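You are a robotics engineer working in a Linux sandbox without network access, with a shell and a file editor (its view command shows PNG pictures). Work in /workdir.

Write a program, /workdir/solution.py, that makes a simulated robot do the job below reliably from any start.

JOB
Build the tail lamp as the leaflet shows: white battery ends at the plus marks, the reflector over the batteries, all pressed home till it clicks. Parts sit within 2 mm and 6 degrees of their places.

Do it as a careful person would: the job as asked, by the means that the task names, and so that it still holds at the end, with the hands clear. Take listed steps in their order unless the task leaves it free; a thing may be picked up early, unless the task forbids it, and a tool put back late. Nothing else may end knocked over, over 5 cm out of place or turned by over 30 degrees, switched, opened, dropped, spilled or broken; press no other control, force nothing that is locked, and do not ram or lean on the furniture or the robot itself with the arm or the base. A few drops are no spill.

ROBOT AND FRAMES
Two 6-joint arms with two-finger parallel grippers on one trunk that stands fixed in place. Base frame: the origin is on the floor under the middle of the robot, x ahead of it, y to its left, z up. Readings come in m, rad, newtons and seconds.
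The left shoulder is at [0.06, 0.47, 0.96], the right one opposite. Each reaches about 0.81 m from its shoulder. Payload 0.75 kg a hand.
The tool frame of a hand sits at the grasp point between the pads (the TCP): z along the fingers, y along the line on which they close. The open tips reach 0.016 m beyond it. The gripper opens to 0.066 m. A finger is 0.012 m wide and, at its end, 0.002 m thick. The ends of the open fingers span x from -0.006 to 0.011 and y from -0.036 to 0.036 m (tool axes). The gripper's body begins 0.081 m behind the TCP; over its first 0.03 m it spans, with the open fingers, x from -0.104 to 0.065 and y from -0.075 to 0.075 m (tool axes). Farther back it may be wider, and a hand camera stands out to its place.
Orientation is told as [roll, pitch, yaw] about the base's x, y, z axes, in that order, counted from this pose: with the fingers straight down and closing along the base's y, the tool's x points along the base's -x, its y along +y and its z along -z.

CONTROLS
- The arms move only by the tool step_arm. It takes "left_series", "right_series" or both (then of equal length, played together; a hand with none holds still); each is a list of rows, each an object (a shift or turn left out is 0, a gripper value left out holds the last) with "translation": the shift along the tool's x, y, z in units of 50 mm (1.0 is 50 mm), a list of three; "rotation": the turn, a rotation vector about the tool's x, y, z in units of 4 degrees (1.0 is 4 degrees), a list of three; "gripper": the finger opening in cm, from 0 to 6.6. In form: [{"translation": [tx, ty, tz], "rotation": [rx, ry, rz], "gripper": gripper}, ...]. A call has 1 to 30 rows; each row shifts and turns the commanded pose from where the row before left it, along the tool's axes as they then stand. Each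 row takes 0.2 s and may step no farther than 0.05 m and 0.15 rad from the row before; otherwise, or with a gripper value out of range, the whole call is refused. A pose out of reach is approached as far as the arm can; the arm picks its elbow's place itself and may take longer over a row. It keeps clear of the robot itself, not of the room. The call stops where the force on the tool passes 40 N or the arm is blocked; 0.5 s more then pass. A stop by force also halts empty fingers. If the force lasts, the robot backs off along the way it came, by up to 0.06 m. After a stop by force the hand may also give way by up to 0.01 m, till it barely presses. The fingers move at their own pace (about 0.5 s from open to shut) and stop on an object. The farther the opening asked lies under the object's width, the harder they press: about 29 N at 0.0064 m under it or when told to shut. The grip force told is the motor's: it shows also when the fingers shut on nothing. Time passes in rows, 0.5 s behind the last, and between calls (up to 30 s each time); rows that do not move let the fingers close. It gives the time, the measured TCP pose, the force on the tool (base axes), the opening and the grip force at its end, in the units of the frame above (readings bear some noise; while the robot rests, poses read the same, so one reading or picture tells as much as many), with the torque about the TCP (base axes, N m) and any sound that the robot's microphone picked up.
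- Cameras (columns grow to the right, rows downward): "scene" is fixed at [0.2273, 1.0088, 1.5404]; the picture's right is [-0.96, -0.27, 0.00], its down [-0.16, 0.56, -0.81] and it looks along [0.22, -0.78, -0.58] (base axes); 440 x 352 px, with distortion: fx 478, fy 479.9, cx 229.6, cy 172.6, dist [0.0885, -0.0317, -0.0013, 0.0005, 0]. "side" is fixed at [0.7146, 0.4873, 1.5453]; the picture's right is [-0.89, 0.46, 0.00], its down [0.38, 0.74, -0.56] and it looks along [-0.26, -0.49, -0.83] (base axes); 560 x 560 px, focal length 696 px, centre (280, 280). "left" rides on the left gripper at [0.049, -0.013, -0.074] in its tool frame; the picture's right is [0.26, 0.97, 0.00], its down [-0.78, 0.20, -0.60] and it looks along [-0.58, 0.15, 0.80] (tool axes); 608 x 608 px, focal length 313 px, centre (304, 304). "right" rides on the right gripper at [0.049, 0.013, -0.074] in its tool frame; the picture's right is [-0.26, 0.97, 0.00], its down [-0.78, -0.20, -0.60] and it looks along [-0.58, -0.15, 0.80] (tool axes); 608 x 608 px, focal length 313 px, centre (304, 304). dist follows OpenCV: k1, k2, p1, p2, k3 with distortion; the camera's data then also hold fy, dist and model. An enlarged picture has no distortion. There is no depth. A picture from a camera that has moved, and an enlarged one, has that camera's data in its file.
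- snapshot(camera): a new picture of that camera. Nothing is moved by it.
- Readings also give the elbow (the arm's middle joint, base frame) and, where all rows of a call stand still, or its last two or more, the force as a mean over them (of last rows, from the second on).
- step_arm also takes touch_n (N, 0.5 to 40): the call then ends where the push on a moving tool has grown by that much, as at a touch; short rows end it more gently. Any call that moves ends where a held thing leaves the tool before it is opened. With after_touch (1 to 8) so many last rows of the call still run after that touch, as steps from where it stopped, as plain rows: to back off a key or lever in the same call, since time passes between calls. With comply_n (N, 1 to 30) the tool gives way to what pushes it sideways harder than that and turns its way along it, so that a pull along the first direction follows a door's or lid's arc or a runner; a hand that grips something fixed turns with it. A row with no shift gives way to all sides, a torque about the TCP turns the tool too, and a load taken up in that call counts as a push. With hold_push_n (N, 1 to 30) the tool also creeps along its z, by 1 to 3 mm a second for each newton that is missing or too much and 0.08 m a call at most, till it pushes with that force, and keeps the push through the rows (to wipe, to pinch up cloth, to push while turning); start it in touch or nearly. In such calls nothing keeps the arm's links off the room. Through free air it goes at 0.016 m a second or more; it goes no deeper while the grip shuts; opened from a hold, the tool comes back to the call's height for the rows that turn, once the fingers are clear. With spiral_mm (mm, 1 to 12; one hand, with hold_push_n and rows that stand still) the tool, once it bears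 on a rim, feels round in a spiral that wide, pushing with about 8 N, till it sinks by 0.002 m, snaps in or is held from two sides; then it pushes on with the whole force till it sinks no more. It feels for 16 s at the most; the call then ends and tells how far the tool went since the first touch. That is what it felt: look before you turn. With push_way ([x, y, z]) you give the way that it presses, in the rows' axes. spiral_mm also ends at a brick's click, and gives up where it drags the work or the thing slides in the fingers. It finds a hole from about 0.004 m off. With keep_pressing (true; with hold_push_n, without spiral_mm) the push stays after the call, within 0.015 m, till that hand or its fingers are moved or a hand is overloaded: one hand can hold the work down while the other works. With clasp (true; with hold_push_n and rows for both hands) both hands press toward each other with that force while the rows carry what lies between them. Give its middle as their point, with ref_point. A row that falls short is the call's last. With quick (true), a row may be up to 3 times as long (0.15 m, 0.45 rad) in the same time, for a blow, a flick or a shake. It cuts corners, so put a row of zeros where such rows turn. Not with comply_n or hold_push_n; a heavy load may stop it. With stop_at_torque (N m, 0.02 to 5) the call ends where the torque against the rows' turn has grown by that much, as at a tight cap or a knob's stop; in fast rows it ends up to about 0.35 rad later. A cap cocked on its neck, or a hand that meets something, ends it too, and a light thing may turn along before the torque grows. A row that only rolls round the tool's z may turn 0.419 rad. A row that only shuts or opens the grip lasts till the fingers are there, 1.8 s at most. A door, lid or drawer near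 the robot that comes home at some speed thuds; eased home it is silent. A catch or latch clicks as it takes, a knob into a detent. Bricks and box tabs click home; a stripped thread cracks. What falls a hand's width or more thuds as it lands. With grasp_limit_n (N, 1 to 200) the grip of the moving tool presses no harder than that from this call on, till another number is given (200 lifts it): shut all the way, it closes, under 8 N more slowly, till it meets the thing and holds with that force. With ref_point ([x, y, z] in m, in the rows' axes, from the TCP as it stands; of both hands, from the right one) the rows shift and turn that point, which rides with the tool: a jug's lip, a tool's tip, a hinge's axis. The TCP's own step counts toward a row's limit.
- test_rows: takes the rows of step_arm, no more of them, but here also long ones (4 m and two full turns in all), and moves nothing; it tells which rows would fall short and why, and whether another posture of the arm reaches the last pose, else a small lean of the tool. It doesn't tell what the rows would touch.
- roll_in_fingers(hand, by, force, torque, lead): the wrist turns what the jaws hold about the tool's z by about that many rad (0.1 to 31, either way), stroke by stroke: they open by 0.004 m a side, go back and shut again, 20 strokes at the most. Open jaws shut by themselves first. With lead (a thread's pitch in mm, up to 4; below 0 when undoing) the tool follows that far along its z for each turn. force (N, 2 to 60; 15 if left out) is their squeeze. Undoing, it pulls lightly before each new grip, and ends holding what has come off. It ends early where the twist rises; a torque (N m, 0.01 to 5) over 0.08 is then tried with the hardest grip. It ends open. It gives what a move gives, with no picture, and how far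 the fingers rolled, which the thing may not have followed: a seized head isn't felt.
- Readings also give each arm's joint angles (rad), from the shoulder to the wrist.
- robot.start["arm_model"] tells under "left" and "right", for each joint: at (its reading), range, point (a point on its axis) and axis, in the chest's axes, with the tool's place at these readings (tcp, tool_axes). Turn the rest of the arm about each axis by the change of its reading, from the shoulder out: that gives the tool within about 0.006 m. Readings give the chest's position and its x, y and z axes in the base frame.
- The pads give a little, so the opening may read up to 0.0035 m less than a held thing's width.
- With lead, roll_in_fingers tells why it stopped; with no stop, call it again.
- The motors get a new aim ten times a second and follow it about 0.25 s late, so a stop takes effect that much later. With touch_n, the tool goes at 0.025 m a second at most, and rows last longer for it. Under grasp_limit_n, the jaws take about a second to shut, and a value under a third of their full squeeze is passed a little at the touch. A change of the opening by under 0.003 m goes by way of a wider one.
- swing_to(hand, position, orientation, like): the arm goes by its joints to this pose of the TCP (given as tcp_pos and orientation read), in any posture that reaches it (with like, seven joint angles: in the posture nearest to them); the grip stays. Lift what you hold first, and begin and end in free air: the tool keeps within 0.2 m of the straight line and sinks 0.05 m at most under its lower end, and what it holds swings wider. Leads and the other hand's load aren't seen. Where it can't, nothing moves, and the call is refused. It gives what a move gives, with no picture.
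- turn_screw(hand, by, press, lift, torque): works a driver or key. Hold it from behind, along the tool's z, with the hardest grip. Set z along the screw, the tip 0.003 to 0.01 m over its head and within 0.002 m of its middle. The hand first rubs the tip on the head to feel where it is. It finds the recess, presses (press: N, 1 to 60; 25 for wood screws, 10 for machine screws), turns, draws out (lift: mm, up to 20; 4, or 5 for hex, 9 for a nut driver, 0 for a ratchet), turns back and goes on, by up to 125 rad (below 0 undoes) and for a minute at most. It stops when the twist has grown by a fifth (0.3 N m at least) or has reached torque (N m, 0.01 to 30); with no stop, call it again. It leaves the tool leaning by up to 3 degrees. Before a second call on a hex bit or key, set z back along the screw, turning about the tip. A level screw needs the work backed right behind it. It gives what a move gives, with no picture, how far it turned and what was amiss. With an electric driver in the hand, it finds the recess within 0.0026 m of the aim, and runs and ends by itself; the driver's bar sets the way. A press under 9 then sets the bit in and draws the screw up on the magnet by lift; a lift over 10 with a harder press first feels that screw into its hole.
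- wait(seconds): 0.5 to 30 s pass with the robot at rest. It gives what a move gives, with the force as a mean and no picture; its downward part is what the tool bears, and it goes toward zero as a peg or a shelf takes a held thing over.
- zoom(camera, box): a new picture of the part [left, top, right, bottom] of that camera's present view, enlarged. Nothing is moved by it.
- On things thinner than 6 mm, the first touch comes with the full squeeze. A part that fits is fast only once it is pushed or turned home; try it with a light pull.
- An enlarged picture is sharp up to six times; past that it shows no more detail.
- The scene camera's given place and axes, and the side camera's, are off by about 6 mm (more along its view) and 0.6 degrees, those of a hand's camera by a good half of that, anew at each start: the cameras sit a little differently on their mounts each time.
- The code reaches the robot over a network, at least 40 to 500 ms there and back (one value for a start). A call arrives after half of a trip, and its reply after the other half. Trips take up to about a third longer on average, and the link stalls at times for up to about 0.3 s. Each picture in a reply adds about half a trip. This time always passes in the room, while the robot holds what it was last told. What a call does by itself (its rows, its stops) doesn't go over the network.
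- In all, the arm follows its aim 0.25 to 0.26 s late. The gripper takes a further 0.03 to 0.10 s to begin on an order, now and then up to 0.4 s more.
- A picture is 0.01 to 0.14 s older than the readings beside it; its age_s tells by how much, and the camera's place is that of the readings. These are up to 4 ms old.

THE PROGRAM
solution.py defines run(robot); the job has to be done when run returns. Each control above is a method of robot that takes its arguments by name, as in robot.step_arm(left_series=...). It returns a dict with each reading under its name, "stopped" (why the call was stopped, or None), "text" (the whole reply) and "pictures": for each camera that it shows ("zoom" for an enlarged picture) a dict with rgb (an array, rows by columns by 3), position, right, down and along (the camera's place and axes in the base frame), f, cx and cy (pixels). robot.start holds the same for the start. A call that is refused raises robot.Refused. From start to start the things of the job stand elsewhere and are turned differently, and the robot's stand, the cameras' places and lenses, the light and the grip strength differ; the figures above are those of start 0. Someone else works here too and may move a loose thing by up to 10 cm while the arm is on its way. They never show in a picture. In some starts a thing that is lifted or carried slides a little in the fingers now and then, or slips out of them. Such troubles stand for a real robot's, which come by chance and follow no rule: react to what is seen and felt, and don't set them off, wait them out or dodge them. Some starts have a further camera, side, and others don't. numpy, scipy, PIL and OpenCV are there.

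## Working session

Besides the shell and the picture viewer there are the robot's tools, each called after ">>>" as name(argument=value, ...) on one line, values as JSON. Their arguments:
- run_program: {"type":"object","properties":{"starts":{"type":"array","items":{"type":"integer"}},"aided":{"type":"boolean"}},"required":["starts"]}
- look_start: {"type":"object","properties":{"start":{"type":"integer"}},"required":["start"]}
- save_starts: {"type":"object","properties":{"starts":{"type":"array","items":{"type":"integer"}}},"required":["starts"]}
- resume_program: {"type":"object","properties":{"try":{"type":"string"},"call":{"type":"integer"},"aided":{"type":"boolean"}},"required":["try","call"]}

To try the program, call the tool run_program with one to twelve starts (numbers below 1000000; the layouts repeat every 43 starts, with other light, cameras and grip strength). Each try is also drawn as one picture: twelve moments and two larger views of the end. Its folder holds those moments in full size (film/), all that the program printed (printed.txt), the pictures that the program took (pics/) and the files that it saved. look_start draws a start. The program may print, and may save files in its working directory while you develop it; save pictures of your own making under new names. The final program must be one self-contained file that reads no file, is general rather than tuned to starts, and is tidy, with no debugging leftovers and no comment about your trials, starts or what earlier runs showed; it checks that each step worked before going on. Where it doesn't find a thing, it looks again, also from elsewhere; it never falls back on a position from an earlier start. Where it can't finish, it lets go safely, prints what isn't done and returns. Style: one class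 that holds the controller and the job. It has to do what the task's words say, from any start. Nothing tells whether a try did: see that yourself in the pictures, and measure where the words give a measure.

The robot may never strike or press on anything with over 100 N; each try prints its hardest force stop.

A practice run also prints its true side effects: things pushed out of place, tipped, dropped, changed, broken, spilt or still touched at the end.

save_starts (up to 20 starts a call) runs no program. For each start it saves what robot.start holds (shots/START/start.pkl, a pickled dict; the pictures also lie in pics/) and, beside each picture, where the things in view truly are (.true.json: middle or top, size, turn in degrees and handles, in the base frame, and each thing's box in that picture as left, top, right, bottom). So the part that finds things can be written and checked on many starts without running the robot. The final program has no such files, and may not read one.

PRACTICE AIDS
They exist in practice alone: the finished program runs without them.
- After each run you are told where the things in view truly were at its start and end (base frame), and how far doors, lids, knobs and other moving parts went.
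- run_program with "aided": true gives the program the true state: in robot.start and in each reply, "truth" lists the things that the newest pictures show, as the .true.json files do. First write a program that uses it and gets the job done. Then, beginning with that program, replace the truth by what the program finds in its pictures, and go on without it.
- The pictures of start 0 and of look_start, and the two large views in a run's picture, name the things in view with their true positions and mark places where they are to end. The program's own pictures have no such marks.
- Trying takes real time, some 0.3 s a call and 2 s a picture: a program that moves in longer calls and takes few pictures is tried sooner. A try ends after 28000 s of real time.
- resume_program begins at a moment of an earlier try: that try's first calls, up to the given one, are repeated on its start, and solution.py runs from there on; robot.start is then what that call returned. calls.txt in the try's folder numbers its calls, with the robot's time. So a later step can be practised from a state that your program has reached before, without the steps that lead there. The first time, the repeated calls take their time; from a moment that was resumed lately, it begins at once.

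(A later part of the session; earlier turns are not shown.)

```bash
cd /workdir; for s in 69 74 44 45 47 50 51 53; do echo == $s; grep -E "MOVE|TURN|Trouble|FIT_IN|PULL|PUSH|LIE|lowered|left lamp|Giving|stopped [a-zA-M]" runs/029_start$s/log.txt | cut -c1-130 | awk '{ $1=$1; print }' | sed -E 's/heel0 //; s/ clock.*//; s/ tip .*//' | paste -sd'|' | sed 's/|[0-9]* MOVE/\n MOVE/g'; done
```

```text
== 69
52 MOVE base left x53 yaw90 lean16 w2 from (576 135 737.4 64°) to (355 74 737.5 -20°)
 MOVE battery left x0 yaw0 lean8 w14 from (369 -20 757.1 119°) to None|98 lowered [-1.7 0.4 8. ]|107 FIT_IN None seated True
 MOVE battery left x0 yaw180 lean8 w14 from (330 -46 756.1 -61°) to None|131 lowered [-0.8 1.2 7.7]|139 FIT_IN None seated True
 MOVE circuit board left x0 yaw180 lean-0 w38 from (357 227 755.2 -86°) to None|161 lowered [-1.9 0.7 1.2]|168 left lamp True 0.55/979[-1.4 1.1 -0.2 -0.1 -0.2 1.3]|170 FIT_IN None seated True
 MOVE mirror block left x0 yaw90 lean8 w22 from (476 78 738.6 63°) to None|189 lowered [-2.2 1.5 3. ]|198 FIT_IN None seated True
 MOVE seal left x0 yaw180 lean-0 w58 from (443 199 756.3 -86°) to None|228 lowered [-3.2 0.3 6.5]|234 LIE seal [-2.3 -0.5 3.6 -0.1 -3.1 -0. ]|238 PUSH True -1.0|243 FIT_IN None seated True
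 MOVE base left x0 yaw180 lean-0 w58 from (360 67 737.7 -17°) to (430 59 737.6 -140°)
 MOVE lens right x18 yaw0 lean24 w58 from (496 -91 736.8 180°) to None|282 lowered [1.9 0.4 3.9]|286 LIE lens [-0.1 -0.2 1.2 -0.3 0.2 -0.6]|289 LIE lens [-0. -0.2 1.1 -0.3 0.2 -0.6]|292 LIE lens [-0.2 -0.2 1.1 -0.3 0.2 -0.5]|299 FIT_IN None seated True
 MOVE reflector left x0 yaw-90 lean-0 w52 from (363 164 754.6 -86°) to None|337 lowered [ 0.1 -1.1 0.3]|343 FIT_IN None seated True
== 74
47 MOVE base left x0 yaw180 lean-0 w58 from (443 61 738.6 18°) to (317 67 738.6 -100°)
 MOVE battery left x0 yaw0 lean24 w14 from (365 -62 757.0 68°) to None|94 lowered [-0.7 -1.8 7.9]|102 FIT_IN None seated True
 MOVE battery left x0 yaw180 lean8 w14 from (324 -49 757.5 -112°) to None|126 lowered [-2.4 -2.5 7.5]|134 FIT_IN None seated True
 MOVE circuit board left x0 yaw180 lean-0 w38 from (422 263 757.0 -57°) to None|155 lowered [-1. -0.6 1.7]|162 left lamp True 0.50/947[ 0.2 0.6 -0.2 -0. -0.1 -0.4]|164 FIT_IN None seated True
 MOVE mirror block left x0 yaw180 lean-0 w37 from (305 229 739.6 -88°) to None|185 lowered [-1.3 -0. 5.7]|195 FIT_IN None seated True
 MOVE seal left x0 yaw180 lean-0 w58 from (510 282 758.5 -57°) to None|214 lowered [-2.2 0. 7.4]|219 LIE seal [-1.7 -0.5 3.7 0.6 -3.3 0.1]|223 PUSH True -1.0|227 LIE seal [-0.8 -0.5 3.8 0.3 -2.4 0.1]|233 PUSH True -1.0|238 FIT_IN None seated True
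 MOVE lens right x18 yaw0 lean16 w58 from (543 -80 738.5 -132°) to None|264 lowered [ 1.7 -0.3 3.6]|268 LIE lens [ 0.3 -0.5 1.4 -0.1 0.2 -0.3]|271 LIE lens [ 0.3 -0.5 1.1 -0. 0.1 -0.3]|276 LIE lens [ 0.3 -0.5 1.4 -0.2 0.1 -0.3]|282 FIT_IN None seated True
 MOVE reflector left x0 yaw180 lean-0 w44 from (457 212 756.7 -57°) to None|309 lowered [-0.3 -0.5 0.4]|315 FIT_IN None seated True
== 44
49 MOVE base left x15 yaw0 lean16 w58 from (442 -3 739.6 178°) to (305 30 739.9 0°)
 MOVE battery right x0 yaw180 lean8 w14 from (327 -59 757.8 88°) to None|100 lowered [ 0.4 -0.8 8.3]|108 FIT_IN None seated True
 MOVE battery right x0 yaw0 lean-0 w14 from (283 -58 756.9 -92°) to None|127 lowered [-0.5 -1.2 6.8]|136 FIT_IN None seated True
 MOVE circuit board left x0 yaw180 lean-0 w38 from (437 187 756.1 -64°) to None|158 lowered [-0.3 1.6 1.4]|165 left lamp True 0.47/930[ 0.1 1.2 0.3 -0.1 0.1 0.2]|167 FIT_IN None seated True|169 PULL mirror block left x0 yaw60 lean46 w0 (600 19 738.1 94°) (503 47 738.4 94°)
 MOVE mirror block left x0 yaw90 lean24 w22 from (506 53 737.9 94°) to None|207 lowered [-1.5 0.6 6.2]|217 FIT_IN None seated True
 MOVE seal left x0 yaw180 lean-0 w58 from (525 194 757.0 -64°) to None|240 lowered [1.1 1.1 7. ]|245 LIE seal [ 0.6 -1. 0.3 -3.9 0.9 0.3]|249 LIE seal [ 0.9 0.3 4. 0.1 3.1 -0.1]|255 PUSH True 1.0|260 FIT_IN None seated True
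 MOVE lens right x0 yaw180 lean-0 w58 from (501 -173 737.6 45°) to None|279 lowered [-3.6 -2. 3.4]|283 LIE lens [-1.9 -0.6 2. 0. -1.1 0. ]|287 PUSH True -1.0|290 LIE lens [-0.1 0.1 1.2 0.2 0. 0.8]|293 LIE lens [ 0.1 -0. 1.1 -0. 0.1 0.8]|299 FIT_IN None seated True
 MOVE reflector left x0 yaw180 lean-0 w44 from (464 130 756.0 -64°) to None|327 lowered [-0.1 0.4 0.6]|333 FIT_IN None seated True
== 45
45 MOVE battery left x0 yaw180 lean-0 w14 from (327 -10 756.9 -80°) to None|62 lowered [-1.3 -0.2 8.3]|71 FIT_IN None seated True
 MOVE battery left x0 yaw180 lean-0 w14 from (370 1 756.1 100°) to None|96 lowered [-1.6 0.9 10.9]|99 left lamp True 0.49/629[-0.1 -0. 0.2 0. 0.1 -0.1]|108 lowered [0.2 0.6 9.1]|116 FIT_IN None seated True
 MOVE circuit board left x0 yaw180 lean-0 w38 from (448 271 754.5 -82°) to None|138 lowered [-1. 0.2 1.6]|145 left lamp True 0.57/945[-2.9 2.9 0.3 -0.2 -0. -0.2]|147 FIT_IN None seated True
 MOVE mirror block left x0 yaw90 lean16 w22 from (275 -92 737.5 16°) to None|170 lowered [ 0.9 -0. 6.9]|180 FIT_IN None seated True
 MOVE seal left x0 yaw180 lean-0 w58 from (534 249 756.1 -82°) to None|200 lowered [-1. -0.6 9.1]|206 LIE seal [-1.2 -0.6 3.6 0.1 -3.1 -0.1]|210 PUSH True -1.0|215 FIT_IN None seated True
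 MOVE lens left x18 yaw0 lean16 w58 from (452 6 736.3 81°) to None|234 lowered [-3. 0.3 3.5]|238 LIE lens [-3. -0.5 1.7 0.3 -1.9 -0.3]|242 PUSH True -1.0|245 LIE lens [ 0.5 -0.4 1.1 0.2 -0. -0.2]|248 LIE lens [ 0.4 -0.3 1.2 0.3 -0. -0.2]|254 FIT_IN None seated True
 MOVE reflector left x0 yaw180 lean-0 w44 from (455 208 754.8 -82°) to None|286 lowered [-1. 0.4 0.2]|292 FIT_IN None seated True
== 47
44 MOVE battery right x0 yaw180 lean16 w14 from (364 -164 756.3 -69°) to None|78 lowered [-0.4 -0.6 9.5]|87 FIT_IN None seated True
 MOVE battery right x0 yaw180 lean8 w14 from (406 -151 752.8 111°) to None|114 lowered [-0.2 -0.7 7.5]|122 FIT_IN None seated True
 MOVE base left x0 yaw180 lean8 w58 from (407 23 735.5 12°) to (320 80 735.9 -100°)
 MOVE circuit board left x0 yaw180 lean-0 w38 from (394 213 753.5 -81°) to None|167 lowered [-1.1 -1.1 1.7]|174 left lamp True 0.50/964[-1.9 -0.4 0. -0.1 0. 0.4]|176 FIT_IN None seated True
 MOVE mirror block left x0 yaw-90 lean-0 w22 from (307 -11 734.8 -157°) to None|193 lowered [-2.9 -1.1 4.1]|203 FIT_IN None seated True
 MOVE seal left x0 yaw180 lean-0 w58 from (482 191 754.6 -81°) to None|225 lowered [-1. 0.8 6.8]|230 LIE seal [-0. 2.1 3.8 -5.9 0. 0.8]|234 LIE seal [-0. 2.2 3.7 -6.3 0.1 0.8]|239 LIE seal [-0.1 0.5 0.6 -0.2 -0. 0. ]|244 FIT_IN None seated True
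 MOVE lens right x18 yaw0 lean16 w58 from (558 -125 735.1 171°) to None|265 lowered [0.9 0.6 4.2]|269 LIE lens [-0. -0.3 1.5 -0.5 0.2 -0.1]|272 LIE lens [-0.1 -0.4 1.3 -0.5 0.2 -0.1]|275 LIE lens [ 0. -0.4 1.6 -0.5 0.2 -0.1]|281 FIT_IN None seated True
 MOVE reflector left x0 yaw180 lean-0 w44 from (404 147 754.1 -81°) to None|306 lowered [-0.2 -0.5 0.7]|313 FIT_IN None seated True
== 50
52 MOVE base left x-30 yaw180 lean24 w58 from (504 39 738.0 -102°) to (373 -12 737.6 -100°)
 MOVE battery right x0 yaw180 lean-8 w14 from (329 -119 756.3 67°) to None|96 lowered [ 2.1 -0.7 6.9]|105 FIT_IN None seated True
 MOVE battery right x0 yaw0 lean8 w14 from (288 -99 755.0 -114°) to None|132 lowered [ 1.5 -1. 6.8]|140 FIT_IN None seated True
 MOVE circuit board left x0 yaw-90 lean16 w38 from (430 244 754.3 -94°) to None|170 lowered [-0.7 -0.6 1.4]|177 left lamp True 0.48/1160[-1.2 -2.5 0.1 -0.1 0. -0.1]|179 FIT_IN None seated True
 MOVE mirror block right x0 yaw-90 lean-0 w22 from (302 2 737.6 -21°) to None|201 lowered [-0.9 1.6 7.8]|204 left lamp True 0.52/1095[-0.1 0.3 0.3 0.1 0.1 -0. ]|211 lowered [ 2.5 -0.8 4.3]|221 FIT_IN None seated True
 MOVE seal left x0 yaw180 lean8 w58 from (511 205 756.8 -94°) to None|242 lowered [-3.2 -0.3 6.8]|247 LIE seal [-4.1 -0.5 3.6 -0. -3.2 -0. ]|251 PUSH True -1.0|256 FIT_IN None seated True
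 MOVE lens right x0 yaw0 lean-0 w58 from (481 -115 736.5 -135°) to None|Trouble: the lens can't be made out from close by.
 MOVE lens right x18 yaw0 lean-0 w58 from (480 -116 736.4 -135°) to None|Trouble: the lens is not where it was.
 MOVE lens right x0 yaw0 lean16 w58 from (488 -37 737.6 -136°) to None|312 lowered [-2.3 -0.8 3.8]|316 LIE lens [-0.3 -0.4 1.3 0.1 0.2 0.2]|319 LIE lens [-0.4 -0.5 1.3 0.1 0.1 0.2]|322 LIE lens [-0.3 -0.4 1.4 0. 0.1 0.2]|328 FIT_IN None seated True
 MOVE reflector left x0 yaw-90 lean8 w52 from (426 180 756.3 -94°) to None|373 lowered [-0.6 -0.7 1.3]|380 FIT_IN None seated True
== 51
48 MOVE base left x53 yaw90 lean16 w2 from (553 85 740.0 75°) to (459 204 740.5 120°)
 MOVE battery left x0 yaw0 lean-8 w14 from (347 -43 755.0 -92°) to None|99 lowered [ 0.8 -0.1 7.9]|107 FIT_IN None seated True
 MOVE battery left x0 yaw0 lean16 w14 from (392 -43 754.5 88°) to None|129 lowered [-0.4 -0.5 10.7]|132 left lamp True 0.41/684[-0. 0.2 -0.1 -0.1 0.1 -0. ]|143 lowered [1. 1.4 7.9]|151 FIT_IN None seated True
 MOVE circuit board left x0 yaw90 lean-0 w38 from (306 111 754.7 -58°) to None|175 lowered [-0.1 0.9 2.4]|182 left lamp True 0.47/1229[ 1.6 0.6 -0. 0. -0.1 0.1]|184 FIT_IN None seated True
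 MOVE mirror block left x0 yaw180 lean32 w37 from (301 -125 738.0 -96°) to None|208 lowered [0.7 0.2 8.7]|211 left lamp True 0.42/837[ 0.8 0.2 -0.1 -0.1 0. 0. ]|220 lowered [ 0.4 -0.2 6.1]|230 FIT_IN None seated True
 MOVE seal left x0 yaw0 lean-0 w58 from (393 125 756.4 122°) to None|249 lowered [-1.3 0.8 6.3]|254 LIE seal [-2.3 -0.5 3.8 0.3 -3.1 -0.1]|258 PUSH True -1.0|263 FIT_IN None seated True
 MOVE lens right x-18 yaw180 lean24 w58 from (545 -61 738.6 40°) to (459 -6 738.6 100°)|Trouble: the lens can't be made out from close by.
 MOVE lens right x-32 yaw180 lean16 w58 from (546 -62 738.5 40°) to (459 -6 738.7 100°)|Trouble: the lens is not where it was.
 MOVE lens right x-32 yaw180 lean24 w58 from (534 -5 738.1 40°) to (459 -6 738.3 100°)
 MOVE lens left x18 yaw0 lean16 w58 from (458 -5 738.0 100°) to None|335 lowered [-2.6 1.2 3.7]|339 LIE lens [-4. -0.9 1.6 0.2 -1.7 0. ]|343 PUSH True -1.0|346 LIE lens [ 0.3 -0.3 1.1 0.2 0.2 -0.1]|349 LIE lens [ 0.3 -0.3 1.3 0.2 0.2 -0. ]|355 FIT_IN None seated True
 MOVE reflector left x0 yaw0 lean-0 w44 from (337 54 756.4 122°) to None|382 lowered [-0. 0.2 0.6]|388 FIT_IN None seated True
== 53
49 MOVE base left x0 yaw180 lean8 w58 from (472 48 740.1 -26°) to (363 44 740.0 80°)
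 MOVE battery right x0 yaw180 lean8 w14 from (416 -64 755.7 93°) to None|95 lowered [-0.3 0.7 7.8]|103 FIT_IN None seated True
 MOVE battery right x0 yaw0 lean-8 w14 from (371 -66 754.1 -87°) to None|132 lowered [-1.1 0.1 7.5]|141 FIT_IN None seated True
 MOVE base left x0 yaw0 lean-0 w58 from (363 53 736.4 80°) to (393 59 736.1 -120°)
 MOVE circuit board left x0 yaw-90 lean-0 w38 from (376 237 753.3 -88°) to None|195 lowered [-0.3 -2.2 1.2]|202 left lamp True 0.46/1177[-0.7 -0.2 -0.2 0. -0. -1.2]|204 FIT_IN None seated True
 MOVE mirror block left x0 yaw-90 lean-0 w22 from (292 64 735.1 -85°) to None|223 lowered [-0.4 -1.1 5.4]|233 FIT_IN None seated True
 MOVE seal left x0 yaw180 lean-0 w58 from (461 207 754.6 -88°) to None|249 lowered [-3.1 2.3 9.2]|257 LIE seal [-2. 0.2 3.6 1.4 -3.3 0.1]|257 PUSH False -1.0|266 FIT_IN None seated True
 MOVE lens right x18 yaw0 lean24 w58 from (529 -55 734.3 -180°) to None|288 lowered [1. 1.4 1.4]|292 LIE lens [-0.5 -0.1 1.3 -0.1 0.2 -0.3]|295 LIE lens [-0.3 -0.1 1.3 -0.2 0.1 -0.4]|298 LIE lens [-0.4 -0.1 1.4 -0.1 0.2 -0.4]|304 FIT_IN None seated True
 MOVE reflector left x0 yaw-90 lean-0 w52 from (379 175 753.2 -88°) to None|326 lowered [0.2 0.2 1.8]|334 FIT_IN None seated True
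```

```bash
cd /workdir; cat src/geom.py src/shapes.py src/fit.py src/arms.py src/find.py src/calib.py
```

```text
from itertools import product
from types import SimpleNamespace

import cv2
import numpy as np
from scipy import fft
from scipy.spatial import ConvexHull
from scipy.spatial.transform import Rotation

MM = 1e-3
DEG = np.pi / 180
UP = np.array([0.0, 0.0, 1.0])


# ---------------------------------------------------------------- poses

def pose(x=0.0, y=0.0, z=0.0, yaw=0.0, pitch=0.0, roll=0.0):
    T = np.eye(4)
    T[:3, :3] = Rotation.from_euler("xyz", [roll, pitch, yaw]).as_matrix()
    T[:3, 3] = x, y, z
    return T


def shift(x=0.0, y=0.0, z=0.0):
    """A shift given in mm."""
    return pose(x * MM, y * MM, z * MM)


def frame(axes, origin):
    T = np.eye(4)
    T[:3, :3] = Rotation.from_matrix(axes).as_matrix()
    T[:3, 3] = origin
    return T


def inv(T):
    S = np.eye(4)
    S[:3, :3] = T[:3, :3].T
    S[:3, 3] = -T[:3, :3].T @ T[:3, 3]
    return S


def carry(T, points):
    return np.asarray(points) @ T[:3, :3].T + T[:3, 3]


def twist(T):
    """The shift and the rotation vector of a pose."""
    return np.r_[T[:3, 3], Rotation.from_matrix(T[:3, :3]).as_rotvec()]


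def untwist(v):
    T = np.eye(4)
    T[:3, :3] = Rotation.from_rotvec(v[3:]).as_matrix()
    T[:3, 3] = v[:3]
    return T


def yaw_of(T):
    return np.arctan2(T[1, 0], T[0, 0])


def wrap(angle):
    return (angle + np.pi) % (2 * np.pi) - np.pi


def unit(v):
    return v / np.maximum(np.linalg.norm(v, axis=-1, keepdims=True), 1e-12)
from geom import *

# ---------------------------------------------------------------- shapes (given in mm)

def outline(half_x, half_y, radius=0.0, x=0.0, y=0.0):
    """A rectangle with rounded corners, counter-clockwise."""
    points = []
    for k, (sx, sy) in enumerate([(1, 1), (-1, 1), (-1, -1), (1, -1)]):
        for a in (k + np.linspace(0, 1, 4 if radius else 1)) * np.pi / 2:
            points.append([x + sx * (half_x - radius) + radius * np.cos(a),
                           y + sy * (half_y - radius) + radius * np.sin(a)])
    return np.array(points)


def disc(radius, x=0.0, y=0.0, count=20):
    a = np.arange(count) * 2 * np.pi / count
    radius = radius / np.cos(np.pi / count)
    return np.c_[x + radius * np.cos(a), y + radius * np.sin(a)]


def pieces(length, spacing):
    return max(1, int(round(length / spacing)))


def line(a, b, spacing=1.5):
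    """Edge samples, as rows of point and direction."""
    a, b = np.asarray(a, float), np.asarray(b, float)
    n = pieces(np.linalg.norm(b - a), spacing)
    points = a + np.outer((np.arange(n) + 0.5) / n, b - a)
    return np.c_[points * MM, np.tile(unit(b - a), (n, 1))]


def loop(polygon, z, spacing=1.5):
    corners = np.c_[polygon, np.full(len(polygon), z)]
    return np.vstack([line(a, b, spacing) for a, b in zip(corners, np.roll(corners, -1, 0))])


def posts(polygon, z0, z1):
    return np.vstack([line([x, y, z0], [x, y, z1]) for x, y in polygon])


def prism(polygon, z0, z1):
    """A convex solid, as rows of outward normal and offset."""
    along = unit(np.roll(polygon, -1, 0) - polygon)
    normals = np.c_[along[:, 1], -along[:, 0], np.zeros(len(polygon))]
    sides = np.c_[normals, (normals[:, :2] * polygon).sum(1) * MM]
    return np.vstack([sides, [0, 0, 1, z1 * MM], [0, 0, -1, -z0 * MM]])


def hull(points):
    planes = ConvexHull(np.array(points) * MM).equations
    return np.unique(np.round(planes * [1, 1, 1, -1], 6), axis=0)


def fence(outer, inner, z0, z1, x=0.0):
    """The four solids of a rectangular wall."""
    (ox, oy), (ix, iy) = outer, inner
    return ([prism(outline((ox - ix) / 2, iy, x=x + s * (ox + ix) / 2), z0, z1) for s in (1, -1)]
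            + [prism(outline(ix, (oy - iy) / 2, x=x, y=s * (oy + iy) / 2), z0, z1) for s in (1, -1)])


def rod(a, b, radius):
    """A cylinder, whose outline depends on the point of view."""
    edge = line(a, b, 1.0)
    return np.c_[edge, np.full(len(edge), radius * MM)]


def shape(edges, solids, rods=(), white=None):
    return SimpleNamespace(edges=np.vstack(edges), solids=list(solids), white=white,
                           rods=np.vstack(rods) if len(rods) else np.zeros((0, 7)))


def moved(form, T):
    def lines(rows):
        return np.c_[carry(T, rows[:, :3]), rows[:, 3:6] @ T[:3, :3].T, rows[:, 6:]]

    def planes(rows):
        normals = rows[:, :3] @ T[:3, :3].T
        return np.c_[normals, rows[:, 3] + normals @ T[:3, 3]]

    return SimpleNamespace(edges=lines(form.edges), rods=lines(form.rods), white=None,
                           solids=[planes(s) for s in form.solids])


def joined(forms):
    return shape([f.edges for f in forms], [s for f in forms for s in f.solids],
                 [f.rods for f in forms])


def hidden(points, eye, solids, margin=0.0):
    """Which points have a solid between them and the eye."""
    out = np.zeros(len(points), bool)
    rays = points - eye
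    reach = 1 - 0.5 * MM / np.linalg.norm(rays, axis=1)
    for solid in solids:
        slope = rays @ solid[:, :3].T
        slope[np.abs(slope) < 1e-12] = 1e-12
        t = (solid[:, 3] + margin - solid[:, :3] @ eye) / slope
        enter = np.where(slope < 0, t, 0).max(1)
        leave = np.where(slope > 0, t, np.inf).min(1)
        out |= enter < np.minimum(leave, reach)
    return out
from shapes import *

# ---------------------------------------------------------------- fitting shapes to pictures

def view_of(picture):
    """A picture with its lens and its colour gradients."""
    rgb, grey = picture["rgb"], picture["rgb"].mean(2)
    soft = cv2.GaussianBlur(np.sqrt(rgb.astype(np.float32) / 255 + 0.02), (0, 0), 0.9)
    return SimpleNamespace(
        rgb=rgb, f=picture["f"], centre=np.array([picture["cx"], picture["cy"]]) - 0.5,
        size=np.array(rgb.shape[1::-1]), bright=np.float32(grey > 0.8 * np.percentile(grey[::4, ::4], 70)),
        read=frame(np.c_[picture["right"], picture["down"], picture["along"]], picture["position"]),
        gx=cv2.Sobel(soft, cv2.CV_32F, 1, 0, scale=1 / 8), gy=cv2.Sobel(soft, cv2.CV_32F, 0, 1, scale=1 / 8))


def project(view, points):
    return view.f * points[..., :2] / np.maximum(points[..., 2:], 1e-3) + view.centre


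def lookup(image, pixels):
    pixels = np.ascontiguousarray(pixels, np.float32)
    return cv2.remap(image, pixels, None, cv2.INTER_LINEAR, borderMode=cv2.BORDER_REPLICATE)


def visible_edges(view, form, T, covers=()):
    """The edge samples of a shape at T (camera frame) that the view shows."""
    eye = inv(T)[:3, 3]
    rows = [form.edges]
    if len(form.rods):
        middle, axis, radius = form.rods[:, :3], form.rods[:, 3:6], form.rods[:, 6:]
        out = eye - middle
        out -= axis * (out * axis).sum(1, keepdims=True)
        sine = np.minimum(radius / np.linalg.norm(out, axis=1, keepdims=True), 1)
        for side in (1, -1):
            way = unit(out) * sine + side * np.cross(axis, unit(out)) * np.sqrt(1 - sine ** 2)
            rows.append(np.c_[middle + radius * way, axis])
    rows = np.vstack(rows)
    seen = carry(T, rows[:, :3])
    pixels = project(view, seen)
    keep = (seen[:, 2] > 0.02) & (pixels > 4).all(1) & (pixels < view.size - 5).all(1)
    keep &= np.abs((unit(rows[:, :3] - eye) * rows[:, 3:]).sum(1)) < 0.95
    keep[keep] = ~hidden(seen[keep], np.zeros(3), covers, 0.7 * MM)
    keep[keep] = ~hidden(rows[keep, :3], eye, form.solids, -0.12 * MM)
    return rows[keep], keep


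def edge_geometry(view, rows, T):
    """Each sample's pixel, its normal, and how a twist of the shape moves it along that."""
    seen = carry(T, rows[:, :3])
    pixels = project(view, seen)
    along = unit(project(view, seen + 1e-4 * rows[:, 3:] @ T[:3, :3].T) - pixels)
    normals = np.c_[along[:, 1], -along[:, 0]]
    pull = np.c_[normals, -(normals * seen[:, :2]).sum(1) / seen[:, 2]] * view.f / seen[:, 2:]
    pull = pull @ T[:3, :3]
    return pixels, normals, np.c_[pull, np.cross(rows[:, :3], pull)]


def edge_peaks(view, pixels, normals, reach, count=5):
    """Offsets and strengths of the picture's edges along each normal."""
    steps = np.arange(-reach - 1, reach + 2)
    across = pixels[:, None] + steps[:, None] * normals[:, None]
    along = np.c_[-normals[:, 1], normals[:, 0]][:, None]
    gx = sum(lookup(view.gx, across + s * along) for s in (-1.5, 0, 1.5)) / 3
    gy = sum(lookup(view.gy, across + s * along) for s in (-1.5, 0, 1.5)) / 3
    nx, ny = normals[:, None, None, 0], normals[:, None, None, 1]
    power = np.linalg.norm(gx * nx + gy * ny, axis=2)
    skew = np.linalg.norm(gy * nx - gx * ny, axis=2)
    left, middle, right = power[:, :-2], power[:, 1:-1], power[:, 2:]
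    clean = np.maximum(middle - 1.5 * skew[:, 1:-1], 0)
    strength = np.where((middle > left) & (middle >= right), clean ** 2 / (clean + 0.006) / (clean + 0.02), 0)
    offset = steps[1:-1] + 0.5 * (left - right) / np.minimum(left - 2 * middle + right, -1e-9)
    best = np.argsort(-strength, axis=1)[:, :count]
    return np.take_along_axis(offset, best, 1), np.take_along_axis(strength, best, 1)


def whiteness(view, form, T, covers):
    """From 0 to 1, how far the picture is bright where a shape is white."""
    rows = [] if form.white is None else visible_edges(view, shape([form.white], []), T, covers)[0]
    if not len(rows):
        return 1.0
    return np.clip((lookup(view.bright, project(view, carry(T, rows[:, :3]))[None]).mean() - 0.35) / 0.4, 0, 1)


def doubt(across, up, tilt, yaw):
    """Standard deviations of a pose in its own axes, from mm and degrees."""
    return np.array([across * MM, across * MM, up * MM, tilt * DEG, tilt * DEG, yaw * DEG])


def fit_shape(view, form, guess, spread, covers=(), reach=12, start=None):
    """Move a shape from its guessed pose (camera frame) onto the picture's edges."""
    T = (guess if start is None else start).copy()
    prior = np.diag(1 / spread ** 2)
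    result = SimpleNamespace(T=T, score=0.0, count=0, weight=np.zeros((6, 6)))
    for stage, span in enumerate([reach, max(reach // 2, 4), 4]):
        rows, _ = visible_edges(view, form, T, covers)
        if len(rows) < 15:
            return result
        pixels, normals, moves = edge_geometry(view, rows, T)
        offset, strength = edge_peaks(view, pixels, normals, span)
        away = twist(inv(guess) @ T)
        step = np.zeros(6)
        widths = np.geomspace(span / 3.5, max(span / 8, 0.6), 7)
        if stage == 0:
            grid = np.arange(-span, span + 1, 1.5)
            shifts = np.stack(np.meshgrid(grid, grid), -1).reshape(-1, 2)
            bins = np.arange(-2 * span, 2 * span + 1)
            table = (strength[:, :, None] * np.exp(-0.5 * ((offset[:, :, None] - bins) / 1.5) ** 2)).max(1)
            index = np.rint(shifts @ normals.T).astype(int) + 2 * span
            votes = table[np.arange(len(rows)), index].sum(1) * (1 - 0.1 * (shifts ** 2).sum(1) / span ** 2)
            wanted = normals @ shifts[votes.argmax()]
            step = np.linalg.solve(0.05 * moves.T @ moves + prior, 0.05 * moves.T @ wanted)
        for width in widths:
            miss = offset - (moves @ step)[:, None]
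            weight = strength * np.exp(-0.5 * (miss / width) ** 2)
            weight /= weight.sum(1, keepdims=True) + 0.25
            trust = 0.15 / width ** 2
            normal = trust * (moves * weight.sum(1)[:, None]).T @ moves + prior
            step = np.linalg.solve(normal, trust * moves.T @ (weight * offset).sum(1) - prior @ away)
        T = T @ untwist(step)
    miss = offset - (moves @ step)[:, None]
    score = (strength * np.exp(-0.5 * miss ** 2)).max(1).mean() * whiteness(view, form, T, covers)
    return SimpleNamespace(T=T, score=score, count=len(rows), weight=normal - prior)


def merit(fit):
    return fit.score * np.sqrt(fit.count)


def best_fit(view, form, guess, spread, covers=(), tries=1):
    """The best of several fits that begin at different poses round the guess."""
    scale = view.f / max(guess[2, 3], 0.05)
    reach = int(np.clip(2 * spread[:3].max() * scale, 8, 40))
    scatter = np.random.default_rng(0).normal(size=(tries, 6)) * 0.6
    scatter[0] = 0
    fits = [fit_shape(view, form, guess, spread, covers, reach, guess @ untwist(s * spread)) for s in scatter]
    fits = sorted(fits, key=merit)[-2:]
    return max((fit_shape(view, form, guess, spread, covers, 8, f.T) for f in fits), key=merit)
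from fit import *

# ---------------------------------------------------------------- kinematics

JOINTS = [0, 1, 3, 4, 5, 6]
TOOL_DOWN = np.diag([-1.0, 1.0, -1.0])
TIP = np.array([4.5, 0.0, 16.0]) * MM
STRAIGHT_ELBOW = 0.33
WIDE_OPEN = 0.066
TABLE_GUESS = 0.74
TRUNK_EDGE = np.array([0.17, 0.0, -0.118])  # the top front edge of the plate that bears the arms, in the chest's frame


def chain_of(model, chest):
    """An arm's joint axes and its tool's pose at known joint angles, in the base frame."""
    points = carry(chest, np.array(model["point"])[JOINTS])
    home = chest @ frame(np.array(model["tool_axes"]).T, model["tcp"])
    upper, fore = points[2] - points[1], points[4] - points[2]
    return SimpleNamespace(
        at=np.array(model["at"])[JOINTS], limits=np.array(model["range"])[JOINTS], points=points,
        axes=unit(np.array(model["axis"])[JOINTS]) @ chest[:3, :3].T, home=home, shoulder=points[1],
        trunk=carry(chest, TRUNK_EDGE), wrist=carry(inv(home), points[4]), lengths=np.linalg.norm([upper, fore], axis=1))


def dot(a, b):
    return (a * b).sum(-1)


def spun(vector, axis, angle):
    along, angle = axis * dot(axis, vector)[..., None], np.asarray(angle)[..., None]
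    return along + (vector - along) * np.cos(angle) + np.cross(axis, vector) * np.sin(angle)


def angle_about(axis, a, b):
    return np.arctan2(dot(axis, np.cross(a, b)), dot(a, b) - dot(axis, a) * dot(axis, b))


def forward(chain, q):
    """The tool's pose, and its shift and turn for each joint (base axes)."""
    R, t = np.eye(3), np.zeros(3)
    axes, points = np.zeros((6, 3)), np.zeros((6, 3))
    for j in range(6):
        axes[j], points[j] = R @ chain.axes[j], R @ chain.points[j] + t
        R = R @ cv2.Rodrigues(chain.axes[j] * (q[j] - chain.at[j]))[0]
        t = points[j] - R @ chain.points[j]
    T = np.eye(4)
    T[:3, :3], T[:3, 3] = R @ chain.home[:3, :3], R @ chain.home[:3, 3] + t
    return T, np.vstack([np.cross(axes, T[:3, 3] - points).T, axes.T])


def trunk_room(chain, postures, points):
    """For each posture, how far points of the tool stay in front of the trunk's plate or above it."""
    points = carry(chain.home, points)
    for j in range(5, -1, -1):
        points = chain.points[j] + spun(points - chain.points[j], chain.axes[j], postures[:, j, None] - chain.at[j])
    return (points - chain.trunk)[..., ::2].max(2).min(1)


def gap(goal, T):
    """The shift and turn (base axes) from a pose to a goal."""
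    return np.r_[goal[:3, 3] - T[:3, 3], Rotation.from_matrix(goal[:3, :3] @ T[:3, :3].T).as_rotvec()]


def wrist_of(chain, goal):
    return goal[..., :3, :3] @ chain.wrist + goal[..., :3, 3] - chain.shoulder


def inverse(chain, goal):
    """Joint angles with the elbow up for one pose of the tool or many. The elbow is straight where it falls short."""
    axes, points, (a, b) = chain.axes, chain.points, chain.lengths
    upper, fore, wrist = points[2] - points[1], points[4] - points[2], wrist_of(chain, goal)

    def bent(joint, before, after, cosine):
        bend = angle_about(axes[joint], before, after)
        return np.sign(bend) * np.arccos(np.clip(cosine, -1, 1)) - bend

    swing = angle_about(axes[0], upper + fore, wrist)
    elbow = bent(2, upper, fore, (dot(wrist, wrist) - a * a - b * b) / (2 * a * b))
    lift = angle_about(axes[1], upper + spun(fore, axes[2], elbow), spun(wrist, axes[0], -swing))
    side, pointing = (spun(spun(goal[..., :3, :3] @ (axis @ chain.home[:3, :3]), axes[0], -swing), axes[1], -lift - elbow)
                      for axis in axes[4:])
    pitch = bent(4, axes[3], axes[5], dot(axes[3], pointing))
    turn = angle_about(axes[3], spun(axes[5], axes[4], pitch), pointing)
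    roll = angle_about(axes[5], axes[4], spun(spun(side, axes[3], -turn), axes[4], -pitch))
    return wrap(chain.at + np.stack([swing, lift, elbow, turn, pitch, roll], -1))


def pinch(x=0.0, y=0.0, z=0.0, yaw=0.0, lean=0.0, heel=0.0):
    """The tool's pose with its fingertips at a point (mm) and the camera on the side that yaw gives.

    A positive lean lowers the camera and moves it outward; a heel lowers one of the fingers."""
    return shift(x, y, z) @ pose(yaw=yaw) @ pose(roll=heel) @ pose(pitch=lean) @ pose(roll=np.pi) @ pose(*-TIP)
from parts import *

# ---------------------------------------------------------------- finding parts by their colours

def tints_of(rgb):
    """Brightness, redness and yellowness, which exposure and colour cast only shift."""
    red, green, blue = np.moveaxis(np.log(rgb.astype(np.float32) + 12), -1, 0)
    return np.dstack([0.6 * (red + green + blue) / 3, red - green, green - blue])


def stencil(part_kind, yaw):
    """A part's tints from above, less their mean, and the window in which they count."""
    half, cell, fine = part_kind.half, part_kind.cell, 4
    radius = int((np.linalg.norm(half) + 9) * MM / cell)

    def fill(canvas, polygon, value):
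        points = carry(pose(yaw=yaw), np.c_[polygon, np.zeros(len(polygon))])[:, :2] * MM / cell + radius
        cv2.fillPoly(canvas, [np.rint((points + 0.5) * fine - 0.5).astype(np.int32)], value)

    size = 2 * radius + 1
    tints, window = np.zeros((size * fine, size * fine, 3), np.float32), np.zeros((size * fine, size * fine), np.float32)
    fill(window, outline(*half + 7, 6), 1)
    for polygon, tint in part_kind.paint:
        fill(tints, polygon, tuple(np.multiply(tint, [0.6, 1, 1])))
    if part_kind is KINDS["seal"]:
        fill(window, outline(*half - 10), 0)
    tints, window = (cv2.resize(a, (size, size), interpolation=cv2.INTER_AREA) for a in (tints, window))
    tints = cv2.GaussianBlur(tints, (0, 0), 0.6).transpose(2, 0, 1)
    window /= window.sum()
    tints -= (tints * window).sum((1, 2), keepdims=True)
    return np.vstack([tints * window / np.sqrt((tints ** 2 * window).sum()), window[None]])


def clear_of(view, covers):
    """Which pixels the given solids (camera frame) leave free."""
    grid = np.stack(np.meshgrid(*[np.arange(2, n, 4) for n in view.size]), -1)
    rays = np.c_[(grid.reshape(-1, 2) - view.centre) / view.f, np.ones(grid.size // 2)]
    free = ~hidden(rays, np.zeros(3), covers, 1.5 * MM)
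    return cv2.resize(free.reshape(grid.shape[:2]).astype(np.float32), tuple(view.size.tolist()))


def likely_places(view, camera, clear, part_kind, height, low, high, count):
    """The poses at which a part, lying at a height within a rectangle, looks most like the picture."""
    half, cell = part_kind.half, part_kind.cell
    rim = half.max() * MM
    xs, ys = (a - rim + cell * np.arange(fft.next_fast_len(int((b - a + 2 * rim) / cell) + 12, True))
              for a, b in zip(low, high))
    grid = np.stack(np.meshgrid(xs, ys, [height + (min(part_kind.top, 3) if part_kind.foot else 0.5 * part_kind.top + 2) * MM]), -1)[:, :, 0]
    pixels = project(view, carry(inv(camera), grid))
    blur = max(cell * view.f / (camera[2, 3] - height) / 3.5, 0.3)
    tints = lookup(cv2.GaussianBlur(tints_of(view.rgb), (0, 0), blur), pixels).transpose(2, 0, 1)
    shown = (lookup(clear, pixels) > 0.5) & (pixels >= 0).all(2) & (pixels < view.size).all(2)
    if not shown.any():
        return []
    if part_kind is KINDS["seal"]:  # a thin bright line, whatever lies on either side of it
        ridge = cv2.morphologyEx(np.ascontiguousarray(tints[0]), cv2.MORPH_TOPHAT, np.ones((5, 5), np.uint8))
        tints = np.minimum(ridge / 0.15, 1) * np.multiply(WHITE, [0.6, 1, 1])[:, None, None]
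    tints = (tints - np.median(tints[:, shown], axis=1)[:, None, None]) * shown
    layers = fft.rfft2(np.vstack([tints, [(tints ** 2).sum(0), shown]]).astype(np.float32))
    best, best_yaw = np.zeros(shown.shape), np.zeros(shown.shape)
    for yaw in np.arange(0, 180 if part_kind.turnable else 360, 5 if part_kind is KINDS["seal"] else 15) * DEG:
        pattern = stencil(part_kind, yaw)
        spectra = fft.rfft2(pattern, shown.shape).conj()
        sums = fft.irfft2(np.vstack([layers * spectra[3], [(layers[:3] * spectra[:3]).sum(0)]]), shown.shape)
        spread = np.maximum(sums[3] - (sums[:3] ** 2).sum(0), 0)
        score = np.roll(sums[5] / np.sqrt(spread + 0.002) * (sums[4] > 0.75), pattern.shape[1] // 2, (0, 1))
        best_yaw[score > best] = yaw
        best = np.maximum(best, score)
    best *= ((grid[..., :2] >= low) & (grid[..., :2] <= high)).all(2)
    places = []
    for _ in range(count):
        row, column = np.unravel_index(best.argmax(), best.shape)
        places.append((best[row, column], pose(xs[column], ys[row], height, best_yaw[row, column])))
        best[np.hypot(grid[..., 0] - xs[column], grid[..., 1] - ys[row]) < (half.min() + 15) * MM] = 0
    return places


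def shows_seal(view, T, covers):
    """Whether the rim of the base at T (camera frame) is white beside the black top of its wall."""
    rim = KINDS["seal"].form.white[:, :3] + 5 * MM * UP
    wall = np.c_[np.clip(rim[:, :2], *np.outer([-1, 1], [52.7, 23.7]) * MM), np.full(len(rim), 10.9 * MM)]
    points = carry(T, np.array([rim, wall]))
    pixels = project(view, points)
    shown = ((pixels >= 0) & (pixels < view.size)).all((0, 2))
    shown &= ~hidden(points.reshape(-1, 3), np.zeros(3), covers, 0.3 * MM).reshape(2, -1).any(0)
    white, black = lookup(view.rgb.mean(2), pixels)[:, shown]
    return shown.sum() > 20 and np.mean(white > 1.25 * black) > 0.8


def bare_table(looks, points):
    """Which of a grid of points on the table have its plain colour in some view (view, camera, covers)."""
    bare = np.zeros(points.shape[:2], bool)
    for view, camera, covers in looks:
        pixels = project(view, carry(inv(camera), points))
        shown = (lookup(clear_of(view, covers), pixels) > 0.9) & (pixels >= 0).all(2) & (pixels < view.size).all(2)
        if shown.mean() > 0.2:
            tints = lookup(cv2.GaussianBlur(tints_of(view.rgb), (0, 0), 1.5), pixels)
            bare |= shown & (np.abs(tints - np.median(tints[shown], axis=0)) < [0.2, 0.07, 0.1]).all(2)
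    return bare
from find import *

# ---------------------------------------------------------------- what the pictures tell of the arms

ERROR_SIZES = np.r_[np.full(6, 0.04), 1e-4, 0.04, 0.04, 1e-4, 0.04, 1e-4, doubt(1, 1, 0.3, 0.3)]
SIGHTING_NOISE = doubt(0.5, 0.5, 0.25, 0.25)


def true_tool(arm, q):
    """The tool's pose for read joint angles, and how the joints' and the mount's errors move it."""
    offset, sag, mount = np.split(arm.errors, 3)
    load = forward(arm.chain, q)[1][2]
    T, moves = forward(arm.chain, q + offset + sag * load)
    return T @ untwist(mount), np.c_[moves, moves * load, np.kron(np.eye(2), T[:3, :3])]


def read_joints(arm, goal):
    """The joint readings at which the tool truly has a pose, or None if there are none."""
    offset, sag, mount = np.split(arm.errors, 3)
    goal = goal @ inv(untwist(mount))
    q = inverse(arm.chain, goal)
    T, moves = forward(arm.chain, q)
    q = q + np.linalg.solve(moves.T @ moves + 1e-5 * np.eye(6), moves.T @ gap(goal, T))
    reached = np.linalg.norm(gap(goal, T)[:3]) < 2 * MM
    q = q - offset - sag * forward(arm.chain, q - offset)[1][2]
    low, high = arm.chain.limits.T
    return q if np.all((q > low + 0.06) & (q < high - 0.06)) and q[2] > STRAIGHT_ELBOW and reached else None


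def adjust(arms, sightings, table):
    """Fit the arms' errors and the poses of the sighted things to all sightings. Returns the table's height."""
    spots = list({id(s.spot): s.spot for s in sightings}.values())
    column = {id(spot): 37 + 6 * k for k, spot in enumerate(spots)}
    size = 37 + 6 * len(spots)
    for rounds in range(4):
        normal, pull = np.zeros((size, size)), np.zeros(size)

        def add(columns, slope, miss, weight):
            normal[np.ix_(columns, columns)] += slope.T @ weight @ slope
            pull[columns] -= slope.T @ weight @ miss

        for arm in arms:
            add(18 * arm.index + np.arange(18), np.eye(18), arm.errors, np.diag(ERROR_SIZES ** -2))
        add([36], np.eye(1), np.array([table - TABLE_GUESS]), np.eye(1) / (4 * MM) ** 2)
        for spot in spots:
            slope = np.c_[np.eye(6), -np.eye(6)[2]]
            miss = np.r_[0, 0, spot.pose[2, 3] - table - spot.height, spot.pose[2, 1], -spot.pose[2, 0], 0]
            odd = np.sum((miss / spot.slack) ** 2) / 100 * (rounds > 1)
            add(np.r_[column[id(spot)] + np.arange(6), 36], slope, miss, np.diag(spot.slack ** -2) / (1 + odd ** 2))
        for s in sightings:
            tool, moves = true_tool(s.arm, s.q)
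            seen = tool @ s.arm.eye @ s.T
            moves[:3] += np.cross(moves[3:].T, seen[:3, 3] - tool[:3, 3]).T
            miss = twist(inv(s.spot.pose) @ seen)
            weight = s.weight @ np.linalg.inv(np.eye(6) + SIGHTING_NOISE[:, None] ** 2 * s.weight)
            add(np.r_[18 * s.arm.index + np.arange(18), column[id(s.spot)] + np.arange(6)],
                np.c_[np.kron(np.eye(2), s.spot.pose[:3, :3].T) @ moves, -np.eye(6)],
                miss, weight / (1 + miss @ weight @ miss / 20))
        step = np.linalg.solve(normal, pull)
        for arm in arms:
            arm.errors = arm.errors + step[18 * arm.index:18 * arm.index + 18]
        for spot in spots:
            spot.pose = spot.pose @ untwist(step[column[id(spot)]:][:6])
        table += step[36]
    return table
```

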